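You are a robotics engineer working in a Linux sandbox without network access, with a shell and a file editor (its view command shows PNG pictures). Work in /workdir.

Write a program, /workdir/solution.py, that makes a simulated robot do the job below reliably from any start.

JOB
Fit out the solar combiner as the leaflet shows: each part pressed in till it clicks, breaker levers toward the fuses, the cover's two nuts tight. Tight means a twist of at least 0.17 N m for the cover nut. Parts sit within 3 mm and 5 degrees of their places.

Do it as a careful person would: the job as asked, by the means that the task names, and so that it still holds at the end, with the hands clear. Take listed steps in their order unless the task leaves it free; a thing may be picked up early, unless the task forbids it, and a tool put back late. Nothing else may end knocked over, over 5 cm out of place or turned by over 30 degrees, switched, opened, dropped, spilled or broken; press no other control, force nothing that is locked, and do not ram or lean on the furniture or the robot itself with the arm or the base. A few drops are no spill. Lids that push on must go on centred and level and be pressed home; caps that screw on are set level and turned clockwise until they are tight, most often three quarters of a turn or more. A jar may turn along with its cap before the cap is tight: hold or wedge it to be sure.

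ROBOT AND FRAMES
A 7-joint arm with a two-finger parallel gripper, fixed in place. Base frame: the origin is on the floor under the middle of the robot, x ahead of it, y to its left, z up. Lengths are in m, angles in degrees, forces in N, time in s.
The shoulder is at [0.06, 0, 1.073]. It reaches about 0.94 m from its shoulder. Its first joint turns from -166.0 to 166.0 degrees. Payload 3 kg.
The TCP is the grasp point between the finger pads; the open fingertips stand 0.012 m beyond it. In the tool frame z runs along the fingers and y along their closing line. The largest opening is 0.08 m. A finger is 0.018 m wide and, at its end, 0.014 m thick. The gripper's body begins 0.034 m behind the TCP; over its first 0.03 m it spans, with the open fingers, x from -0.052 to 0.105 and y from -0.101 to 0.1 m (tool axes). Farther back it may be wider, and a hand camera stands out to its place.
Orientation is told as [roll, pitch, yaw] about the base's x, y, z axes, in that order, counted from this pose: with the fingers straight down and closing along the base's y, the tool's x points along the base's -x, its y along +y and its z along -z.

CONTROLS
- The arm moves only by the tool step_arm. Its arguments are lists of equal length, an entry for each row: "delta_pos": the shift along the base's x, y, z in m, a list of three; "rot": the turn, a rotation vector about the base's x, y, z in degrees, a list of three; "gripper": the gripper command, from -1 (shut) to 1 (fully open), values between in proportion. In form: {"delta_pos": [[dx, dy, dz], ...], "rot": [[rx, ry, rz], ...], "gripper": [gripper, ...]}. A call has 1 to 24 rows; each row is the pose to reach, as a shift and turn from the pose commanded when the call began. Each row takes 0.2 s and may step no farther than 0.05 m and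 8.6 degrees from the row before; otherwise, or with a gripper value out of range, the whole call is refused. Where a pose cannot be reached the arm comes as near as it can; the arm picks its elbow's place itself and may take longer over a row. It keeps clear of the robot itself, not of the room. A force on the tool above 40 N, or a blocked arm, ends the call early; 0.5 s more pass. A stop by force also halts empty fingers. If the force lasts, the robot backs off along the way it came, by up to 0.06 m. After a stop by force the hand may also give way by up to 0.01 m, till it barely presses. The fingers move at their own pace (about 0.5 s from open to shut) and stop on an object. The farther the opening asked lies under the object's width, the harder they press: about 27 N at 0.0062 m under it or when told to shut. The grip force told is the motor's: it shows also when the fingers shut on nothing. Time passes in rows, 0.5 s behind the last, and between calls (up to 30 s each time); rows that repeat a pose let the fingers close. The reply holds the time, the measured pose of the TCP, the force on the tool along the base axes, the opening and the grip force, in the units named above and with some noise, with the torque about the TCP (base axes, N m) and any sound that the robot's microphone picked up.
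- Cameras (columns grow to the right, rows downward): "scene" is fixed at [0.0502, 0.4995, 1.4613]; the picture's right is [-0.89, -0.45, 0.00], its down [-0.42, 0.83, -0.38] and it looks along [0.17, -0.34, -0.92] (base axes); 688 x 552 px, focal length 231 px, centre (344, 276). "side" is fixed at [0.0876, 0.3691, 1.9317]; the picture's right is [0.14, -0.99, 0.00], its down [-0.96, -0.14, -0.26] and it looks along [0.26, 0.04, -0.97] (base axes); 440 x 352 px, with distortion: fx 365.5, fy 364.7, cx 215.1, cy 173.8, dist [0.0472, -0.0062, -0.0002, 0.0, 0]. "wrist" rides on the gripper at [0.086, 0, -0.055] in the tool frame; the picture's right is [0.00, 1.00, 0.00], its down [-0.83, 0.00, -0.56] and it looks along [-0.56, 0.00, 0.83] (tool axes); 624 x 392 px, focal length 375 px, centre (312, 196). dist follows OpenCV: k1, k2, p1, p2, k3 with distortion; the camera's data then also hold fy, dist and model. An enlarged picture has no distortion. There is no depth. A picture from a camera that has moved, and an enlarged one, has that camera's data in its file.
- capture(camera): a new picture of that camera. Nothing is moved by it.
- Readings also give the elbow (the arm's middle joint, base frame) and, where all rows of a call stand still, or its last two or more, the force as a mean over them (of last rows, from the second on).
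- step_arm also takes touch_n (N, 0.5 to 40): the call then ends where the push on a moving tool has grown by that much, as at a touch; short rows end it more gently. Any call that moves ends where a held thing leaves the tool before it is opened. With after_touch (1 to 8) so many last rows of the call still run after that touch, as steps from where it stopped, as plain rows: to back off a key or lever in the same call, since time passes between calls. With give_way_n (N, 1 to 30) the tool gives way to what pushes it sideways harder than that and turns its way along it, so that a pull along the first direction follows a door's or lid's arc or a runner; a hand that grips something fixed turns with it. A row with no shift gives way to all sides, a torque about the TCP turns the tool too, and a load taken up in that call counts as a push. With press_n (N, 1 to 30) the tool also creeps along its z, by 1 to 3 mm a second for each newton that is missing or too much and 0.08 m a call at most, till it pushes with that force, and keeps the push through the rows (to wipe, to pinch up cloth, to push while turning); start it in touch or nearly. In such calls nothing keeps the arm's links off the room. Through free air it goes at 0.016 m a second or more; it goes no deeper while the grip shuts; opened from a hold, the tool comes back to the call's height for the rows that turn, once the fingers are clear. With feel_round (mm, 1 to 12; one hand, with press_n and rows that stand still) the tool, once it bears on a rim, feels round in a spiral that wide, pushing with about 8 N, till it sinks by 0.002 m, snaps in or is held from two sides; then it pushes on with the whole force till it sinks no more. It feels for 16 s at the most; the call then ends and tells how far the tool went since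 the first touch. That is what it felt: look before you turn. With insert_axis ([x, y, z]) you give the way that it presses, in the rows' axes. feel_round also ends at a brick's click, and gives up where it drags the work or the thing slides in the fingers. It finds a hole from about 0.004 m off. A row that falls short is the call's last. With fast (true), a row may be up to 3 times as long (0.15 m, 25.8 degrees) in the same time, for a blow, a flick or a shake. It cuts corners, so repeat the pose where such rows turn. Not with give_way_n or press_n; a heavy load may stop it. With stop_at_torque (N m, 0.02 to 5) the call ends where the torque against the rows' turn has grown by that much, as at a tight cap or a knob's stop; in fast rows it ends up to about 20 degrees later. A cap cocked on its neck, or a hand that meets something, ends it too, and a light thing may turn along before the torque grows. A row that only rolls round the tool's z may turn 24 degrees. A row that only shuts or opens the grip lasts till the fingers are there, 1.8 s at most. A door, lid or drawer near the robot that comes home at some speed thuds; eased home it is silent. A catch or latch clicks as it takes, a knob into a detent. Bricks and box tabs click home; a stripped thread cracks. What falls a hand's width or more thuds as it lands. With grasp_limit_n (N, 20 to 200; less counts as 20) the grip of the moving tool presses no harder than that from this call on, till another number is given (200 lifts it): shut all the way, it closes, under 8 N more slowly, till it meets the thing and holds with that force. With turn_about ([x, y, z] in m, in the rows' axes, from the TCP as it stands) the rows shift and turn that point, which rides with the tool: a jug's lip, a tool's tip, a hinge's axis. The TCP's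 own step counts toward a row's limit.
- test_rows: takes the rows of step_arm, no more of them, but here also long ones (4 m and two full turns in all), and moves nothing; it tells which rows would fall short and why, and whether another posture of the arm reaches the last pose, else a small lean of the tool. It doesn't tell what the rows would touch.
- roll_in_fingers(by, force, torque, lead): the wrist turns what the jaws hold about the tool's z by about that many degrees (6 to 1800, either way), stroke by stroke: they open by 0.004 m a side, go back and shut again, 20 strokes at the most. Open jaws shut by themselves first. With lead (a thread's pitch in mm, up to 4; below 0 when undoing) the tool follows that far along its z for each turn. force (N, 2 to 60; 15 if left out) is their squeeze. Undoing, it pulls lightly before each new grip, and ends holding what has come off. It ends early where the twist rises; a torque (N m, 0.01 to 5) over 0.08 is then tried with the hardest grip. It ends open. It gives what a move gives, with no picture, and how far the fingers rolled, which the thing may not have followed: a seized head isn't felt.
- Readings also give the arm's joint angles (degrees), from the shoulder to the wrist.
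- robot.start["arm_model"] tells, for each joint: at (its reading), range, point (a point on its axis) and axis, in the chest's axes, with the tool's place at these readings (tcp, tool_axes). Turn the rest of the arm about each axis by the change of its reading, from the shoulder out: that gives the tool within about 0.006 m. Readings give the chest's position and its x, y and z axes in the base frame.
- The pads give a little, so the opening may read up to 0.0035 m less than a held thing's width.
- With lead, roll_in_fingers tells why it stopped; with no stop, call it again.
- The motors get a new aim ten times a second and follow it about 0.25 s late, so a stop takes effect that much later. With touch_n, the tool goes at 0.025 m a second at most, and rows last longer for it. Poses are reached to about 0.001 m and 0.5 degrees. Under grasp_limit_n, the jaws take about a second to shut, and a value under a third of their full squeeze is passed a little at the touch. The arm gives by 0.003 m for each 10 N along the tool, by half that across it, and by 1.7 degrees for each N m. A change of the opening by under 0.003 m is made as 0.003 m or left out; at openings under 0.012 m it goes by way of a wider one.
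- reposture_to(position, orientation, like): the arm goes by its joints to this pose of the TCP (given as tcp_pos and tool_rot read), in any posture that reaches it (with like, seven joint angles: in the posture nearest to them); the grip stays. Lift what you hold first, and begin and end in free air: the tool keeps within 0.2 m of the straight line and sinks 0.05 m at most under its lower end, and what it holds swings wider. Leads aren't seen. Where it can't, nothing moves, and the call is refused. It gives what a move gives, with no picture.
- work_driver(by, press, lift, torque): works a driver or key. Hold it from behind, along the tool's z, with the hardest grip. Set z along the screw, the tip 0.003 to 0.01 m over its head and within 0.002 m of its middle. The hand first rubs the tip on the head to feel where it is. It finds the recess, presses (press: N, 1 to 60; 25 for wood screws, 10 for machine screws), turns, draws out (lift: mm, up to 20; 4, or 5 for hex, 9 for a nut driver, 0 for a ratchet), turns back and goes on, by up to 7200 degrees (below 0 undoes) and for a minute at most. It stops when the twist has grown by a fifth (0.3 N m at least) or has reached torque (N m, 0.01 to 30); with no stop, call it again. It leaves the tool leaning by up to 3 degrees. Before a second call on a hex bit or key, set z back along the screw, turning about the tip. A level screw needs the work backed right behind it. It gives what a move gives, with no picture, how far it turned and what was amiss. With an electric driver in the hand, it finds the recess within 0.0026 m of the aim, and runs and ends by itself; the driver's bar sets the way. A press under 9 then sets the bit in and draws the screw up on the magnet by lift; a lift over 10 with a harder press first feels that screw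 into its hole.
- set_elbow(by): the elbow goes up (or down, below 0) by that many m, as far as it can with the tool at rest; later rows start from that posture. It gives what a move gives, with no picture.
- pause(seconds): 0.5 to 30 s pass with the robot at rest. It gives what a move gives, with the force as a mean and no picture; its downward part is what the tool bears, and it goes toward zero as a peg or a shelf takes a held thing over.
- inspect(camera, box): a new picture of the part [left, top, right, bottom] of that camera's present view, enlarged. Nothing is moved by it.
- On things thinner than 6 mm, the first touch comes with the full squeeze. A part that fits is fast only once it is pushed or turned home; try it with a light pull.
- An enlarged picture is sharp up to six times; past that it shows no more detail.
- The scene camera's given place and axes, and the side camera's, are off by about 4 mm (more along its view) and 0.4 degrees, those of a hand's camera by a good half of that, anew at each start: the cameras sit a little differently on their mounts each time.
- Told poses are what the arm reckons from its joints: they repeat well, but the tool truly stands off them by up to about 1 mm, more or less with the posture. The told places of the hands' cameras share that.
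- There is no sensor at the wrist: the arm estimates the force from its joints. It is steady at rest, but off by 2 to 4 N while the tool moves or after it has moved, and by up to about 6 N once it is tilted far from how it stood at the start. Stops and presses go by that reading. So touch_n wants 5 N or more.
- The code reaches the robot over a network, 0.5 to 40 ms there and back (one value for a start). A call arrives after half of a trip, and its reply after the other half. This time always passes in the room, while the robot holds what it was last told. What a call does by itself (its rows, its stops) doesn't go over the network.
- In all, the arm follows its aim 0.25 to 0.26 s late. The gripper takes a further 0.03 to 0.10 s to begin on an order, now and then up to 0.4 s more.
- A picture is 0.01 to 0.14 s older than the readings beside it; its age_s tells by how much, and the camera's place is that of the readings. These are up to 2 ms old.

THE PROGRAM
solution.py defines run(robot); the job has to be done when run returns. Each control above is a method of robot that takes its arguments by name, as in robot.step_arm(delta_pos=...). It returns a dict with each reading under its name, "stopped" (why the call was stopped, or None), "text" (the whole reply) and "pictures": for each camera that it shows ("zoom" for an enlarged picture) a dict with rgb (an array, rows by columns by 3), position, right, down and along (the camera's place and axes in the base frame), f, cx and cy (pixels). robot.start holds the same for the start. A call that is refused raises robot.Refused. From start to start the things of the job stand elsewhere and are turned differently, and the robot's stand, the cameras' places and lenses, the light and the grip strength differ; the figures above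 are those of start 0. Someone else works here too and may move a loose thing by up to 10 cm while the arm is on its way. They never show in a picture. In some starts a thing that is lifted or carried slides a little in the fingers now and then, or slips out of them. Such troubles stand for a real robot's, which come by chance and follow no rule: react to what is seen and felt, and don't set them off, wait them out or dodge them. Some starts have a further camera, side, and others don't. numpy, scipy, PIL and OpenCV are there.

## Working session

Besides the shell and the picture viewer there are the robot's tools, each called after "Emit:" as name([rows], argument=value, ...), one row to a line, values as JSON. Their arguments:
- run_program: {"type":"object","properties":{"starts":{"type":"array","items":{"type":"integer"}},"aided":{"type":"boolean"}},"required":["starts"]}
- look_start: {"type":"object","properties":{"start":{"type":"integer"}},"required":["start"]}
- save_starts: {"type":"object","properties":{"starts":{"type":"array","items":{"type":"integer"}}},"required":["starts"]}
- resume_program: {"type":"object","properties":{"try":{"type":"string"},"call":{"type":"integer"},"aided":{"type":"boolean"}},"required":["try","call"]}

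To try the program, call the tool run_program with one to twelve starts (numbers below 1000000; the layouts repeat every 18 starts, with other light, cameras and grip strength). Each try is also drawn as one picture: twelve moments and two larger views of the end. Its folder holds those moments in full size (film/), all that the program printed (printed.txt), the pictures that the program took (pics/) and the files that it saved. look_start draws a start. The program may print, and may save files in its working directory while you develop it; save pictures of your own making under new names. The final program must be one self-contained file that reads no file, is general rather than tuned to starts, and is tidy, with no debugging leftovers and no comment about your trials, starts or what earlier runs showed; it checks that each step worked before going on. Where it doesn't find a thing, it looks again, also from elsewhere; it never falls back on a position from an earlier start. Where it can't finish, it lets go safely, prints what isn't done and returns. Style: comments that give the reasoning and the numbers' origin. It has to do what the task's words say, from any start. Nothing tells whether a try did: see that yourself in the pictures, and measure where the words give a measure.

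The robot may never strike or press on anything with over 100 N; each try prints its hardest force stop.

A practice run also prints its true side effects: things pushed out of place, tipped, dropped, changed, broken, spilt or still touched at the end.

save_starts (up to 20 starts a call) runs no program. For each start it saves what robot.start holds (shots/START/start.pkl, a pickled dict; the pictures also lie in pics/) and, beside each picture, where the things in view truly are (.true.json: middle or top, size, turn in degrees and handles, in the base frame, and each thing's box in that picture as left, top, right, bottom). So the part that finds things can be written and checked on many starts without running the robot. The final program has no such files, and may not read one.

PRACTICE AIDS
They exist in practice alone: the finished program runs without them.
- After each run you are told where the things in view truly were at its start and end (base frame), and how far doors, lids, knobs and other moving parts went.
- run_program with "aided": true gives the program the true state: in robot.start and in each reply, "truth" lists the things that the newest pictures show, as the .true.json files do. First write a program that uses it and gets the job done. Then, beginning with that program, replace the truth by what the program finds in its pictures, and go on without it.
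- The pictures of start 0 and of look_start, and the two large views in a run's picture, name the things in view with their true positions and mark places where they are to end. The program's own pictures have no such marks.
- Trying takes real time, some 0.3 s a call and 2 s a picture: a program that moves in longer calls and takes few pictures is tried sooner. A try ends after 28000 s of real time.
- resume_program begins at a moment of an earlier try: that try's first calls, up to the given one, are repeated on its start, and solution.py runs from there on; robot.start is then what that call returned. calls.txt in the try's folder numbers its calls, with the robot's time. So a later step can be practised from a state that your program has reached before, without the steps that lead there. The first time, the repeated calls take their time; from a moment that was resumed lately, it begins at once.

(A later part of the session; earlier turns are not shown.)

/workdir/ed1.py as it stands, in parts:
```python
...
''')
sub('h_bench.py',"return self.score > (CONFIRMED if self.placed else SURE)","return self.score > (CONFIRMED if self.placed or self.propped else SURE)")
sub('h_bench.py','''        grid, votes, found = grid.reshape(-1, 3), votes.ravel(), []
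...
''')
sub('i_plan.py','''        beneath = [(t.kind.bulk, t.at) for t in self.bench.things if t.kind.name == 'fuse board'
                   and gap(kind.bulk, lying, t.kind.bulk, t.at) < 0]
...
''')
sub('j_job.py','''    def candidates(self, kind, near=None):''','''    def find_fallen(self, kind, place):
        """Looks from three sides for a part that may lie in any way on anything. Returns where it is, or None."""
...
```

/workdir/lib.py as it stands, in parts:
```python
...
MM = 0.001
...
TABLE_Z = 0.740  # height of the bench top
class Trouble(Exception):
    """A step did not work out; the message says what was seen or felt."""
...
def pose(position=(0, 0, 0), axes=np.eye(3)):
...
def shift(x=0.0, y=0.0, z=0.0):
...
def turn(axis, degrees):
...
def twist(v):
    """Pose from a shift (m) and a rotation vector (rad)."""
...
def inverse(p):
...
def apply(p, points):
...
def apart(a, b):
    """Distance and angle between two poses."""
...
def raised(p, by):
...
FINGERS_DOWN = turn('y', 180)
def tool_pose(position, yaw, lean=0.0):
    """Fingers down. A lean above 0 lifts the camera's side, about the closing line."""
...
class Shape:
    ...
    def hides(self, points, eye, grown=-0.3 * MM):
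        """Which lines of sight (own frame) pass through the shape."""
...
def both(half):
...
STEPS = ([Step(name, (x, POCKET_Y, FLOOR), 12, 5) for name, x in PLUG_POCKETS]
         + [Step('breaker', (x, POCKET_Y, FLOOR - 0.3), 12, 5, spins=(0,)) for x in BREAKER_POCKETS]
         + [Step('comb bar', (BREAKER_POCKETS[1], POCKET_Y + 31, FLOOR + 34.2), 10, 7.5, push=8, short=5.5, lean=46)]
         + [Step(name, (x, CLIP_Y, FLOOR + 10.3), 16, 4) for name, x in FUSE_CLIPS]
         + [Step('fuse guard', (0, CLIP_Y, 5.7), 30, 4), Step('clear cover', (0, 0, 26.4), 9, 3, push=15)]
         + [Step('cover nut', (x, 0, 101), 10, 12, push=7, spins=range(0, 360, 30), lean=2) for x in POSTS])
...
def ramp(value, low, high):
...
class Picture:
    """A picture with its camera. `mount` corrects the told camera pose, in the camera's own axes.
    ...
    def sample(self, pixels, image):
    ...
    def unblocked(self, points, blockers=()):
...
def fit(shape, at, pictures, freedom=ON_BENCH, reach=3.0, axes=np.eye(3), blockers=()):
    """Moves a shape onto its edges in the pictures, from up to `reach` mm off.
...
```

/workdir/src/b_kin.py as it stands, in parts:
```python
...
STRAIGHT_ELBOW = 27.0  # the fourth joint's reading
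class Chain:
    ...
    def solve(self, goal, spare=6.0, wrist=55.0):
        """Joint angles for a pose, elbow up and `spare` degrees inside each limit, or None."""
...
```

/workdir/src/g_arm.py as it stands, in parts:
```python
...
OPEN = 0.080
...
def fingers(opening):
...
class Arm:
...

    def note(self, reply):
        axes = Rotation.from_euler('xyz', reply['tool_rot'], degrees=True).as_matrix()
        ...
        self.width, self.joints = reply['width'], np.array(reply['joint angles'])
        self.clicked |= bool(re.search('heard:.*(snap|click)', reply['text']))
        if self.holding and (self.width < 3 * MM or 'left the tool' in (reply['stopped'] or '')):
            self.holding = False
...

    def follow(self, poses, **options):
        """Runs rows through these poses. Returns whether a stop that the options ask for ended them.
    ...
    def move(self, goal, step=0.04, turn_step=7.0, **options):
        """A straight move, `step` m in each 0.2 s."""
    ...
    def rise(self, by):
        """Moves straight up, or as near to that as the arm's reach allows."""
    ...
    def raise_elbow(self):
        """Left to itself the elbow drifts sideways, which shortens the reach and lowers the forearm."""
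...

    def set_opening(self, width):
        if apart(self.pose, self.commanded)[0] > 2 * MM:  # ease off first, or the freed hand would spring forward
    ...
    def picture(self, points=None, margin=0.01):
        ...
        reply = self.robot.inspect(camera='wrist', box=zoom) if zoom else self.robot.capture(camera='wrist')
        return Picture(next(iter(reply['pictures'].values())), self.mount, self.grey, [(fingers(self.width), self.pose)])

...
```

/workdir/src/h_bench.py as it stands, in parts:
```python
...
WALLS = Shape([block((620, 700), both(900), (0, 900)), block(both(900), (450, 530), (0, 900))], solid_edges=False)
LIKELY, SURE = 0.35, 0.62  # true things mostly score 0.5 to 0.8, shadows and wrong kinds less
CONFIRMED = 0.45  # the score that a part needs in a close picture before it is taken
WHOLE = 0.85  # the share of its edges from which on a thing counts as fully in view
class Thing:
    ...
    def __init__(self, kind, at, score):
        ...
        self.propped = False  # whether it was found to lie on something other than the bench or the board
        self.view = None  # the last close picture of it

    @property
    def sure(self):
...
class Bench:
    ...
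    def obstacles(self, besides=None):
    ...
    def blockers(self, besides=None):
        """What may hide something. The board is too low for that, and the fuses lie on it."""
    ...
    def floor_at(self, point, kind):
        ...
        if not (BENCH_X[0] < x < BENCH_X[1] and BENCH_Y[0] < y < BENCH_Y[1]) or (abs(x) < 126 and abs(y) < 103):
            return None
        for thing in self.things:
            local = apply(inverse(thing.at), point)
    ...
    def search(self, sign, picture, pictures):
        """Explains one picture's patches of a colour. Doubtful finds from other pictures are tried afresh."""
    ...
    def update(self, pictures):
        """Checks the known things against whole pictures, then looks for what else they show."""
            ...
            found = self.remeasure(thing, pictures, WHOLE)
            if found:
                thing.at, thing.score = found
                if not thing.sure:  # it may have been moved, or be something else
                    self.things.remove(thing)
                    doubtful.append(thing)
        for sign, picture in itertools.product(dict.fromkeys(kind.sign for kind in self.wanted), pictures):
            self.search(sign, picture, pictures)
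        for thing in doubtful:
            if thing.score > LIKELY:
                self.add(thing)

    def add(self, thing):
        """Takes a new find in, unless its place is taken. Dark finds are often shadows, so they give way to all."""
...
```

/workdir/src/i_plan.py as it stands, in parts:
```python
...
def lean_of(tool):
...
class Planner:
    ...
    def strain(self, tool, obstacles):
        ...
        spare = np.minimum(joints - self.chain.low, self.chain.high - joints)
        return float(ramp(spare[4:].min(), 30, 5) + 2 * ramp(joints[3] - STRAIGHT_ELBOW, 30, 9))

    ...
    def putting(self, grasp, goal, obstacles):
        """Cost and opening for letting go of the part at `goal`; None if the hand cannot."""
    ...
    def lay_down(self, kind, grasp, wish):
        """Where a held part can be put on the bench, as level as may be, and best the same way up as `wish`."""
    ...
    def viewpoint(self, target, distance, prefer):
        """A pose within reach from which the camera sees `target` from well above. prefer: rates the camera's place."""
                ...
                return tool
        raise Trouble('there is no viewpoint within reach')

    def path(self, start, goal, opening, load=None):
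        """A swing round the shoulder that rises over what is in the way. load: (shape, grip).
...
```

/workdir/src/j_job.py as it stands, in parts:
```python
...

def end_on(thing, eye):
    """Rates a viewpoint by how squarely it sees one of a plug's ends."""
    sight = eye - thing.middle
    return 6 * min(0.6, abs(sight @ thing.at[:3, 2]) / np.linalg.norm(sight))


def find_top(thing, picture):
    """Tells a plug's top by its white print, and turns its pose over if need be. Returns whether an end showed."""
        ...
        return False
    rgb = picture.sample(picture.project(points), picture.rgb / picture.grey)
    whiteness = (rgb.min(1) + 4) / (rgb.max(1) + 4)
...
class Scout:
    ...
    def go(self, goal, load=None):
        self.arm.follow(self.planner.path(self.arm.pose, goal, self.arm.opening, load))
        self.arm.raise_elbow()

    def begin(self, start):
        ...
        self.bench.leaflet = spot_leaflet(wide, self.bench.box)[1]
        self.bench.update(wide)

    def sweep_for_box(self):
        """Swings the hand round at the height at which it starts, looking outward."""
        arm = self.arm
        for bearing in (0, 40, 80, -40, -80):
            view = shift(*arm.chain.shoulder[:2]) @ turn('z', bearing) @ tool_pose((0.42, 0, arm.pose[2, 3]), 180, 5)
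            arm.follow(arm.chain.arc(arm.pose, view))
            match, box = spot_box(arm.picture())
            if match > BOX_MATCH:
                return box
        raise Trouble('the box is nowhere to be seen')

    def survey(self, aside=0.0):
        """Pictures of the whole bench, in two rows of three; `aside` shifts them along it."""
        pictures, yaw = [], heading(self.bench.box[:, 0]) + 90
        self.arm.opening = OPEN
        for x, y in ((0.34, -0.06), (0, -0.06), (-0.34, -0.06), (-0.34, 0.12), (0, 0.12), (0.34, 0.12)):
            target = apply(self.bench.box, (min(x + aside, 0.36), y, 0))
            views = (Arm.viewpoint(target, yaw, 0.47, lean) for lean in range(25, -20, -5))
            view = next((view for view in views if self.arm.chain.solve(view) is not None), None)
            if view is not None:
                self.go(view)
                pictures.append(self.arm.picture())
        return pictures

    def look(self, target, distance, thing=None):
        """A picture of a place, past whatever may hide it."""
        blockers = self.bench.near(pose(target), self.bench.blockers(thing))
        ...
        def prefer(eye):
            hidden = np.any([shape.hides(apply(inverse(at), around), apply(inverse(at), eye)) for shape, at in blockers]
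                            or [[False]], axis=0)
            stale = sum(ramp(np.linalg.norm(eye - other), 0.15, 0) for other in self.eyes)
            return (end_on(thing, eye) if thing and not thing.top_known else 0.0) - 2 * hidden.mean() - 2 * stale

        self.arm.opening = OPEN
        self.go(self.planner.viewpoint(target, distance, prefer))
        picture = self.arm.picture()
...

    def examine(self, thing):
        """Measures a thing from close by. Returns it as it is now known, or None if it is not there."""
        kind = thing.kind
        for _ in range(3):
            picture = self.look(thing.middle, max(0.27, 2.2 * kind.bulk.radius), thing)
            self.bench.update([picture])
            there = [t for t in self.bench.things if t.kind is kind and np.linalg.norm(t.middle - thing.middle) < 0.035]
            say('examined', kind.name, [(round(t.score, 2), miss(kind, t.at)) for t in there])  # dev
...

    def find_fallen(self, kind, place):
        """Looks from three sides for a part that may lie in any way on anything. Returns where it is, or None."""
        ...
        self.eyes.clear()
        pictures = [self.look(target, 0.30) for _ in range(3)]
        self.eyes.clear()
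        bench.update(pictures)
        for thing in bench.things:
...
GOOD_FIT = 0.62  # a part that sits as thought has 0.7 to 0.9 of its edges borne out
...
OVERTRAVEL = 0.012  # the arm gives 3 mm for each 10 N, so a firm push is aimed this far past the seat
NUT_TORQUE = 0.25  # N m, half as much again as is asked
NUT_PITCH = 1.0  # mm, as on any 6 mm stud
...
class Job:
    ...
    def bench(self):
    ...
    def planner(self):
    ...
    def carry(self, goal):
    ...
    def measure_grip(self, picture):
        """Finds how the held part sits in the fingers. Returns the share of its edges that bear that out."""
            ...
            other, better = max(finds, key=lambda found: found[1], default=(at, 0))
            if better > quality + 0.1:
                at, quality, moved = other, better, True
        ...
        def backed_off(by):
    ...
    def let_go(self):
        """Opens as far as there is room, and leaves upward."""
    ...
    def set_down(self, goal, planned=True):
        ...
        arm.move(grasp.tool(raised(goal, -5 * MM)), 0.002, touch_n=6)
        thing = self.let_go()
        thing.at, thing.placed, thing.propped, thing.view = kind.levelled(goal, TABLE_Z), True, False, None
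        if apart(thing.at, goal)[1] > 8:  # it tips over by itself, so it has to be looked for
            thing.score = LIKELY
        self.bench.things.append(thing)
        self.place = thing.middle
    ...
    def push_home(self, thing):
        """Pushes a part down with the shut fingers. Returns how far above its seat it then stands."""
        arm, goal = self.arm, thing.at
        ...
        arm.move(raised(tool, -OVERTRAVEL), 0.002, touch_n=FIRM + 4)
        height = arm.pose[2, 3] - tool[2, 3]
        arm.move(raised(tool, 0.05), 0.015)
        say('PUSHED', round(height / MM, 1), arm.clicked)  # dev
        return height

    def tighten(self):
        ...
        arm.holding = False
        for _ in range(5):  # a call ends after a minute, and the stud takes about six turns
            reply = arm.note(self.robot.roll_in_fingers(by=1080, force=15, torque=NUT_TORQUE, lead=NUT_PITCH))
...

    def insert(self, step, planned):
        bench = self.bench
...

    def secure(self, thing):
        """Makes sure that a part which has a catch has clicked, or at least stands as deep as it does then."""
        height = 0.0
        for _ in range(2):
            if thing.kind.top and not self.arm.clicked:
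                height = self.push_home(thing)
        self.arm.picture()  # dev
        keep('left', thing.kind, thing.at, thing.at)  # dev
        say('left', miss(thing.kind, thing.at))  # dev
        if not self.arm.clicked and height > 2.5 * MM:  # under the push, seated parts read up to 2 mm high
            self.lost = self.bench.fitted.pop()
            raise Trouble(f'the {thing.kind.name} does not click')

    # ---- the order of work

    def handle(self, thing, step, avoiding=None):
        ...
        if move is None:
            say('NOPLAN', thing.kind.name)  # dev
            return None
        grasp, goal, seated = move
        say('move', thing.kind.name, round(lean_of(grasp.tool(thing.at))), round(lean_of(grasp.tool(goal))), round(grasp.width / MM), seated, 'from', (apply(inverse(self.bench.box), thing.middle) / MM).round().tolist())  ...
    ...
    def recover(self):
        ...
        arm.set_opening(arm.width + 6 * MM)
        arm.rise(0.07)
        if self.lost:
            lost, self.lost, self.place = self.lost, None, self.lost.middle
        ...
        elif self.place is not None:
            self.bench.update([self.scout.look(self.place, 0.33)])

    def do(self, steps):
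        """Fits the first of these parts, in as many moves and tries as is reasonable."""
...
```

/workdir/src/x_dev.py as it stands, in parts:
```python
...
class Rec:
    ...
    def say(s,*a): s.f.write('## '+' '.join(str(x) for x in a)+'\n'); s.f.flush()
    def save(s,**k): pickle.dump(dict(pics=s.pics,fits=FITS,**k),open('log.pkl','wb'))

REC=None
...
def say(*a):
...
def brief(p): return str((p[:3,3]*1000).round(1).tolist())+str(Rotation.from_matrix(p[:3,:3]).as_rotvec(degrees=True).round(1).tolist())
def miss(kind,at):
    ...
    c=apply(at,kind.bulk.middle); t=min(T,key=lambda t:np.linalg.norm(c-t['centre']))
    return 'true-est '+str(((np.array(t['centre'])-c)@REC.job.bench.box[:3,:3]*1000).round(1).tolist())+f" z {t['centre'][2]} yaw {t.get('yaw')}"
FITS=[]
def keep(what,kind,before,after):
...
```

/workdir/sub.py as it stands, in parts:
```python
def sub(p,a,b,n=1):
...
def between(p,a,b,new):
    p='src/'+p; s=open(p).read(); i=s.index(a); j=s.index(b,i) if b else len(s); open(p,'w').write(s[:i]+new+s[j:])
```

```bash
cd /workdir && cat > ed4.py <<'EOF'
from sub import *
# --- bench memory
sub('h_bench.py','''        self.view = None  # the last close picture of it
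''','''        self.view = None  # the last close picture of it
        self.trusted = False  # whether it has ever shown clearly; deep shade may hide it later
''')
sub('h_bench.py','''                thing.at, thing.score = found
                if not thing.sure:''','''                thing.trusted |= thing.score > CLEAR
                thing.at, thing.score = found[0] if found[1] > CONFIRMED else thing.at, found[1]
                if not thing.sure:''')
sub('h_bench.py','''            if thing.score > LIKELY:
                self.add(thing)

    def add''','''            if thing.score > (GONE if thing.trusted else LIKELY):
                self.add(thing)

    def add''')
sub('h_bench.py','''LIKELY, SURE = 0.35, 0.62  # true things mostly score 0.5 to 0.8, shadows and wrong kinds less
''','''GONE, LIKELY, CLEAR, SURE = 0.15, 0.35, 0.54, 0.62  # true things mostly score 0.55 to 0.8, shadows and wrong kinds less
''')
# --- arm
sub('g_arm.py','''        self.clicked |= bool(re.search('heard:.*(snap|click)', reply['text']))
        if self.holding''','''        self.listen(reply)
        if self.holding''')
sub('g_arm.py','''    def note(self, reply):''','''    def listen(self, reply):
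        self.clicked |= bool(re.search('heard:.*(snap|click)', reply.get('text', '')))

    def note(self, reply):''')
sub('g_arm.py','''        return Picture(next(iter(reply''','''        self.listen(reply)
        return Picture(next(iter(reply''')
sub('g_arm.py','''    def set_opening(self, width):''','''    def reposture(self, goal):
        """Goes to a pose in free air by the joints, into the posture that the plans count on."""
        orientation = Rotation.from_matrix((goal @ FINGERS_DOWN)[:3, :3]).as_euler('xyz', degrees=True)
        try:
            self.note(self.robot.reposture_to(position=goal[:3, 3].tolist(), orientation=orientation.tolist(),
                                              like=self.chain.solve(goal).tolist()))
        except self.robot.Refused as refusal:
            raise Trouble(f'a change of posture was refused: {refusal}') from None

    def set_opening(self, width):''')
sub('i_plan.py','''        return float(ramp(spare[4:].min(), 30, 5) + 2 * ramp(joints[3] - STRAIGHT_ELBOW, 30, 9))''',
'''        return float(ramp(spare[4:].min(), 30, 5) + ramp(joints[5], 15, -5) + 2 * ramp(joints[3] - STRAIGHT_ELBOW, 30, 9))''')
# --- plug top
between('j_job.py',"def find_top(thing, picture):","    rgb = picture.sample(",'''def find_top(thing, picture, blockers, least=0.2):
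    """Tells a plug's top by its white print, and turns its pose over if need be. Returns whether an end showed.

    least: the cosine of the most slanting view of an end that will do.
    """
    at, shape = thing.at, thing.kind.shape
    over = pose(shape.middle) @ turn('y', 180) @ pose(-shape.middle)
    if (picture.eye - thing.middle) @ at[:3, 2] < 0:
        at = at @ over
    sight = picture.eye - apply(at, (0, 0, shape.high[2]))
    if sight @ at[:3, 2] < least * np.linalg.norm(sight):
        return False
    at, _ = fit(shape, at, [picture], reach=1.5, blockers=blockers)
    points = apply(at, np.array(list(itertools.product(np.linspace(-6, 6, 9), np.linspace(-19, 19, 40), [54]))) * MM)
    if picture.unblocked(points, blockers).mean() < 0.97:
        return False
''')
sub('j_job.py','''def end_on(thing, eye):
    """Rates a viewpoint by how squarely it sees one of a plug's ends."""
    sight = eye - thing.middle
    return 6 * min(0.6, abs(sight @ thing.at[:3, 2]) / np.linalg.norm(sight))
''','''def hidden_from(eye, points, blockers):
    """The share of these points that something hides."""
    hidden = [shape.hides(apply(inverse(at), points), apply(inverse(at), eye)) for shape, at in blockers]
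    return np.any(hidden, axis=0).mean()


def end_on(thing, eye, blockers):
    """Rates a viewpoint by how well it shows one of a plug's ends."""
    sight = eye - thing.middle
    squarely = sight @ thing.at[:3, 2] / np.linalg.norm(sight)
    end = apply(thing.at, np.array([(x, y, 54 * (squarely > 0)) for x in both(8) for y in both(21)]) * MM)
    return 6 * min(0.6, abs(squarely)) * (hidden_from(eye, end, blockers) == 0)
''')
between('j_job.py',"            hidden = np.any([shape.hides(apply(inverse(at), around)","        self.arm.opening = OPEN\n        self.go(self.planner.viewpoint",'''            stale = sum(ramp(np.linalg.norm(eye - other), 0.15, 0) for other in self.eyes)
            bonus = end_on(thing, eye, blockers) if thing and not thing.top_known else 0.0
            return bonus - 2 * hidden_from(eye, around, blockers) - 2 * stale

''')
sub('j_job.py','''        self.arm.opening = OPEN
        self.go(self.planner.viewpoint(target, distance, prefer))
''','''        view = self.planner.viewpoint(target, distance, prefer)
        if view is None:
            return None
        self.arm.opening = OPEN
        self.go(view)
''')
sub('j_job.py','''"""A picture of a place, past whatever may hide it."""''','''"""A picture of a place, past whatever may hide it; None if no viewpoint is within reach."""''')
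sub('i_plan.py','''        raise Trouble('there is no viewpoint within reach')
''','''        return None
''')
between('j_job.py',"            self.bench.update([picture])\n            there","    def find_fallen",'''            if picture is None:
                break
            self.bench.update([picture])
            there = [t for t in self.bench.things if t.kind is kind and np.linalg.norm(t.middle - thing.middle) < 0.035]
            say('examined', kind.name, [(round(t.score, 2), miss(kind, t.at)) for t in there])  # dev
            if not there:
                return None
            thing = max(there, key=lambda t: t.score)
            thing.view = picture
            keep('look', kind, thing.at, thing.at)  # dev
            if thing.score > CONFIRMED and (thing.top_known or find_top(
                    thing, self.arm.picture(apply(thing.at, kind.shape.corners)), self.bench.blockers(thing))):
                return thing
        thing.score, thing.trusted = min(thing.score, LIKELY), False
        return None

''')
sub('j_job.py','''        pictures = [self.look(target, 0.30) for _ in range(3)]
        self.eyes.clear()
''','''        pictures = list(filter(None, [self.look(target, 0.30) for _ in range(3)]))
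        self.eyes.clear()
        if not pictures:
            return None
''')
sub('j_job.py','''            self.bench.update([self.scout.look(self.place, 0.33)])
''','''            self.scout.glance(self.place)
''')
sub('j_job.py','''    def examine(self, thing):''','''    def glance(self, place):
        picture = self.look(place, 0.33)
        if picture:
            self.bench.update([picture])

    def examine(self, thing):''')
sub('j_job.py','''        self.bench.update(wide)

''','''        self.bench.update(wide)
        for x, y in ((0, 0.14), (0.17, 0), (-0.17, 0), (0, -0.14)):  # the box may have hidden some of the parts
            found = [t.kind for t in self.bench.things if t.score > CLEAR]
            if any(found.count(step.kind) < [s.kind for s in STEPS].count(step.kind) for step in STEPS):
                self.glance(apply(self.bench.box, (x, y, 0)))

''')
sub('j_job.py','''        self.arm.follow(self.planner.path(self.arm.pose, goal, self.arm.opening, load))
        self.arm.raise_elbow()
''','''        arm = self.arm
        if abs(arm.joints[2]) > 90 and not load:
            self.unwind()
        arm.follow(self.planner.path(arm.pose, goal, arm.opening, load))
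        arm.raise_elbow()

    def unwind(self):
        """Close to the body the upper arm may roll over, which leaves the first joint near its end.

        Rolling it back swings the hand by up to 0.2 m, so that is done high up and away from the leaflet.
        """
        arm, bearing = self.arm, self.arm.chain.bearing(self.bench.box)
        home = shift(*arm.chain.shoulder[:2]) @ turn('z', bearing) @ tool_pose((0.45, 0, TABLE_Z + 0.38), 45)
        say('UNWIND', arm.joints.round().tolist())  # dev
        try:
            arm.follow(self.planner.path(arm.pose, home, arm.opening))
        except Trouble:
            if arm.pose[2, 3] < TABLE_Z + 0.2:
                raise
        arm.reposture(home)
''')
# --- grip
sub('j_job.py',"            if better > quality + 0.1:","            if better > max(quality + 0.1, GOOD_FIT + 0.08):")
sub('j_job.py','''        if found:
            thing.at = found[0]
        tool = backed_off(0)
''','''        if found:
            thing.at = found[0]
        if 'plug' in kind.name:  # a second opinion, since it would go in upside down too
            top = thing.at[:3, 2]
            if find_top(thing, picture, self.bench.blockers(thing), 0.55) and thing.at[:3, 2] @ top < 0:
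                raise Trouble(f'the {kind.name} is the other way up')
        tool = backed_off(0)
''')
between('j_job.py',"        for _ in range(3):\n            if not planned or grasp.slid","        thing = self.let_go()\n        thing.at, thing.placed",'''        doubt = 0.0  # how far off the part may be after a slide, since depth shows poorly
        for _ in range(3):
            if not planned or grasp.slid and not self.planner.putting(grasp, raised(goal, 3 * MM), self.planner.obstacles()):
                goal = self.planner.lay_down(kind, grasp, goal)
                say('LAYDOWN', round(lean_of(grasp.tool(goal))), brief(goal))  # dev
            doubt = 0.012 if grasp.slid or not planned else doubt
            planned, grasp.slid = True, False
            self.carry(raised(goal, 0.02 + doubt))
            if self.measure_grip(arm.picture()) < GOOD_FIT:
                doubt = 0.012
            if not grasp.slid:
                break
        arm.move(grasp.tool(raised(goal, 8 * MM + doubt)), 0.01)
        arm.move(grasp.tool(raised(goal, -5 * MM - doubt)), 0.002, touch_n=6)
''')
sub('j_job.py',"        if apart(thing.at, goal)[1] > 8:  # it tips over by itself, so it has to be looked for\n            thing.score = LIKELY\n",
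"        if doubt or apart(thing.at, goal)[1] > 8:  # it may have tipped over, so it has to be looked at again\n            thing.score, thing.top_known = LIKELY, 'plug' not in kind.name\n")
between('j_job.py',"        for _ in range(5):  # a call ends after a minute","    def insert(self",'''        stops = 0
        for _ in range(6):  # a call ends after a minute, and the stud takes about six turns
            reply = arm.note(self.robot.roll_in_fingers(by=1080, force=15, torque=NUT_TORQUE, lead=NUT_PITCH))
            arm.opening = arm.width
            # A weak grip slips before the torque asked is met; the reply then tells at what twist.
            slip = re.search(r'at about ([\\d.]+) N m', reply['stopped'] or '')
            stops += 'torque asked' in (reply['stopped'] or '') or bool(slip and float(slip[1]) > 0.19)
            if stops == 2:  # the second time is with a fresh grip
                return
        if not stops:
            raise Trouble('the nut does not get tight')

''')
between('j_job.py',"    def secure(self, thing):","    # ---- the order of work",'''    def secure(self, thing):
        """Makes sure that a part which has a catch has clicked. If it will not, it counts as loose again."""
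        for _ in range(2):
            if thing.kind.top and not self.arm.clicked:
                self.push_home(thing)
        self.arm.picture()  # dev
        keep('left', thing.kind, thing.at, thing.at)  # dev
        say('left', miss(thing.kind, thing.at))  # dev
        if thing.kind.top and not self.arm.clicked:
            self.lost = self.bench.fitted.pop()
            raise Trouble(f'the {thing.kind.name} does not click')

''')
sub('j_job.py','''        """Pushes a part down with the shut fingers. Returns how far above its seat it then stands."""''','''        """Pushes a part down with the shut fingers."""''')
sub('j_job.py','''        height = arm.pose[2, 3] - tool[2, 3]
        arm.move(raised(tool, 0.05), 0.015)
        say('PUSHED', round(height / MM, 1), arm.clicked)  # dev
        return height
''','''        height = arm.pose[2, 3] - tool[2, 3]  # dev
        arm.move(raised(tool, 0.05), 0.015)
        say('PUSHED', round(height / MM, 1), arm.clicked)  # dev
''')
sub('j_job.py','''        arm.rise(0.07)
        if self.lost:''','''        if arm.pose[2, 3] < TABLE_Z + 0.2:
            arm.rise(0.07)
        if self.lost:''')
sub('j_job.py',"NUT_TORQUE = 0.25  # N m, half as much again as is asked","NUT_TORQUE = 0.24  # N m; 0.17 is asked, and the pads slip on the nut at about 0.26")
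sub('j_job.py','''            say('NOPLAN', thing.kind.name)  # dev
''','''            say('NOPLAN', thing.kind.name)  # dev
            snap(thing, step)  # dev
''')
s=open('src/x_dev.py').read()
s=s.replace("FITS=[]","""SNAPS=[]
def snap(thing,step):
    j=REC.job; B=j.bench; row=lambda t:(t.kind.name,t.at.copy(),t.score)
    SNAPS.append(dict(thing=B.things.index(thing),step=STEPS.index(step),things=[row(t) for t in B.things],fitted=[row(t) for t in B.fitted],leaflet=B.leaflet,ground=list(j.planner.ground)))
FITS=[]""").replace("fits=FITS,","fits=FITS,snaps=SNAPS,")
s=s.replace("f\" z {t['centre'][2]} yaw {t.get('yaw')}\"","f\" z {t['centre'][2]} tilt {t.get('tilt')}\"")
open('src/x_dev.py','w').write(s)
EOF
python3 ed4.py && ./build.sh src/x_dev.py src/e4.py && grep -h "turns too hard" runs/*/trace.txt | sed 's/.*stopped: //; s/||.*//' | head -3
```

```text
(no output)
```

```bash
cd /workdir && ls && cat build.sh && wc -l src/* && cat src/a_head.py src/b_kin.py
```

```text
ba.py
ba2.py
ba3.py
boxes0.pkl
build.sh
cal.pkl
ds.py
dv.py
ed1.py
ed2.py
ed3.py
ed4.py
found0.pkl
found17.pkl
fv.py
fw.py
lib.py
mont.py
o.prof
o1.txt
o2.txt
pics
pv.py
q12.pkl
runs
rv.py
samples016.pkl
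shots
solution.py
src
start0
sub.py
t1.py
t10.py
t11.py
t12.py
t13.py
t14.py
t15.py
t16.py
t17.py
t18.py
t19.py
t2.py
t20.py
t21.py
t22.py
t23.py
t24.py
t25.py
t26.py
t27.py
t28.py
t29.py
t3.py
t4.py
t5.py
t6.py
t7.py
t8.py
t9.py
tq.sh
tr.sh
truth.py
ts.sh
tune.py
tune2.py
v
#!/bin/sh
# lib.py: library only (offline use); solution.py: library + extra files given
cd /workdir
cat src/[a-w]_*.py > lib.py
cat src/[a-w]_*.py "$@" > solution.py
python3 -c "import ast;ast.parse(open('solution.py').read())"
    97 src/a_head.py
    81 src/b_kin.py
   126 src/c_shape.py
   199 src/d_models.py
    13 src/e1.py
    26 src/e2.py
    18 src/e3.py
    13 src/e4.py
    47 src/e5.py
   234 src/e_vision.py
   126 src/f_fit.py
   160 src/g_arm.py
   207 src/h_bench.py
   324 src/i_plan.py
   553 src/j_job.py
    47 src/x_base.py
    44 src/x_dev.py
  2315 total
"""Fits out the solar combiner in the leaflet's order.

Surge plugs (red, green, red), breakers, comb bar, fuses (blue, yellow, yellow,
blue), fuse guard, clear cover, cover nuts.

Everything is located by fitting edge models to the hand camera's pictures. Just
before a part goes in, part and box are measured in one picture, so the errors of
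the camera and of the arm cancel and a slide in the fingers is allowed for.

Poses are 4 x 4 matrices. Lengths are in m (shapes are given in mm), angles in degrees.
"""
import functools
import itertools
import re

import cv2
import numpy as np
from scipy.spatial import ConvexHull
from scipy.spatial.transform import Rotation

MM = 0.001
UP = np.array([0.0, 0.0, 1.0])
TABLE_Z = 0.740  # height of the bench top


class Trouble(Exception):
    """A step did not work out; the message says what was seen or felt."""


# ---------------------------------------------------------------- poses

def pose(position=(0, 0, 0), axes=np.eye(3)):
    out = np.eye(4)
    out[:3, :3], out[:3, 3] = axes, position
    return out


def shift(x=0.0, y=0.0, z=0.0):
    return pose((x, y, z))


def turn(axis, degrees):
    i, j = {'x': (1, 2), 'y': (2, 0), 'z': (0, 1)}[axis]
    out, c, s = np.eye(4), np.cos(np.radians(degrees)), np.sin(np.radians(degrees))
    out[i, i], out[i, j], out[j, i], out[j, j] = c, -s, s, c
    return out


def twist(v):
    """Pose from a shift (m) and a rotation vector (rad)."""
    return pose(v[:3], Rotation.from_rotvec(v[3:6]).as_matrix())


def inverse(p):
    return pose(-p[:3, :3].T @ p[:3, 3], p[:3, :3].T)


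def apply(p, points):
    return np.asarray(points, float) @ p[:3, :3].T + p[:3, 3]


def heading(v):
    return float(np.degrees(np.arctan2(v[1], v[0])))


def wrap(degrees, period=360.0):
    return (degrees + period / 2) % period - period / 2


def turn_between(a, b):
    """Rotation vector (degrees, base axes) that takes pose a to pose b."""
    return Rotation.from_matrix(b[:3, :3] @ a[:3, :3].T).as_rotvec(degrees=True)


def apart(a, b):
    """Distance and angle between two poses."""
    return float(np.linalg.norm(a[:3, 3] - b[:3, 3])), float(np.linalg.norm(turn_between(a, b)))


def raised(p, by):
    return shift(z=by) @ p


def at_height(p, z):
    return raised(p, z - p[2, 3])


FINGERS_DOWN = turn('y', 180)


def tool_pose(position, yaw, lean=0.0):
    """Fingers down. A lean above 0 lifts the camera's side, about the closing line."""
    return pose(position) @ turn('z', yaw) @ turn('y', lean) @ FINGERS_DOWN


def tool_yaw(p):
    return heading(p[:3, 1]) - 90


# ---------------------------------------------------------------- kinematics

STRAIGHT_ELBOW = 27.0  # the fourth joint's reading


class Chain:
    """The arm's joints as robot.start tells them; used to plan what can be reached."""

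    def __init__(self, start):
        model = start['arm_model']
        chest = pose(start['chest position'], np.array(start['chest axes']).T)
        self.zero = np.array(model['at'], float)
        self.low, self.high = np.array(model['range'], float).T
        self.points = apply(chest, model['point'])
        self.axes = np.array(model['axis']) @ chest[:3, :3].T
        self.axes /= np.linalg.norm(self.axes, axis=1)[:, None]
        self.tool = chest @ pose(model['tcp'], Rotation.from_matrix(np.array(model['tool_axes']).T).as_matrix())
        self.shoulder = self.points[0]
        self.skew = np.array([np.cross(np.eye(3), a) for a in self.axes])

    def forward(self, joints):
        """The tool's pose, and a point on and the axis of each joint."""
        angle = np.radians(joints - self.zero)[:, None, None]
        turns = np.eye(3) + np.sin(angle) * self.skew + (1 - np.cos(angle)) * (self.skew @ self.skew)
        axes, position = np.eye(3), np.zeros(3)
        points, lines = np.empty((7, 3)), np.empty((7, 3))
        for k in range(7):
            points[k], lines[k] = axes @ self.points[k] + position, axes @ self.axes[k]
            axes = axes @ turns[k]
            position = points[k] - axes @ self.points[k]
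        return pose(position, axes) @ self.tool, points, lines

    def bearing(self, p):
        return heading(p[:3, 3] - self.shoulder)

    def too_far(self, goal):
        """The stretched arm spans 0.72 m; its last joint lies 0.088 m beyond that and 0.21 m behind the TCP."""
        return np.linalg.norm(goal[:3, 3] - 0.21 * goal[:3, 2] - self.shoulder) > 0.81

    def solve(self, goal, spare=6.0, wrist=55.0):
        """Joint angles for a pose, elbow up and `spare` degrees inside each limit, or None."""
        bearing = self.bearing(goal)
        roll = wrap(bearing - tool_yaw(goal) + 45) - 45  # the last joint's range is centred on -45
        joints = np.array([bearing, 25, 0, 100, 0, wrist, roll], float)
        low, high = self.low + spare, self.high - spare
        low[3] = STRAIGHT_ELBOW + 9
        low[2], high[2] = -20.0, 20.0  # the elbow is to stay up
        for _ in range(0 if self.too_far(goal) else 16):
            now, points, lines = self.forward(joints)
            miss = np.r_[goal[:3, 3] - now[:3, 3], 0.3 * np.radians(turn_between(now, goal))]
            if np.linalg.norm(miss) < 3e-4:
                return joints
            jacobian = np.r_[np.cross(lines, now[:3, 3] - points).T, 0.3 * lines.T]
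            jacobian[:, 2] *= 0.3  # swing the elbow sideways only where that is needed
            damping = min(2e-4, 1e-6 + miss @ miss)  # eased near the goal, or a straight wrist would take long
            step = jacobian.T @ np.linalg.solve(jacobian @ jacobian.T + damping * np.eye(6), miss)
            step[2] *= 0.3
            step = np.degrees(step)
            joints = np.clip(joints + step * min(1.0, 25 / np.abs(step).max()), low, high)
        return self.solve(goal, spare, -15.0) if wrist > 0 and joints[5] < 10 else None  # try the wrist bent back

    def arc(self, start, goal):
        """Poses along a swing round the shoulder, turning the hand the way that keeps its last joint in range."""
        def polar(p):
            out = p[:3, 3] - self.shoulder
            bearing, yaw = heading(out), tool_yaw(p)
            tilt = Rotation.from_matrix((turn('z', -yaw) @ p @ FINGERS_DOWN)[:3, :3]).as_rotvec()
            return np.r_[np.hypot(*out[:2]), bearing, p[2, 3], wrap(yaw - bearing - 45) + 45, tilt]

        a, b = polar(start), polar(goal)
        distance, angle = apart(start, goal)
        for count in itertools.count(max(1, int(distance / 0.04), int(max(angle, abs(b[1] + b[3] - a[1] - a[3])) / 7))):
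            poses = []
            for k in range(count + 1):
                radius, bearing, z, yaw, *tilt = a + (b - a) * k / count
                poses.append(shift(*self.shoulder[:2], z) @ turn('z', bearing) @ shift(radius)
                             @ turn('z', yaw) @ twist(np.r_[0, 0, 0, tilt]) @ FINGERS_DOWN)
            if (np.max([apart(p, q) for p, q in zip(poses, poses[1:])], axis=0) < (0.04, 7.0)).all():
                return poses[1:]
```

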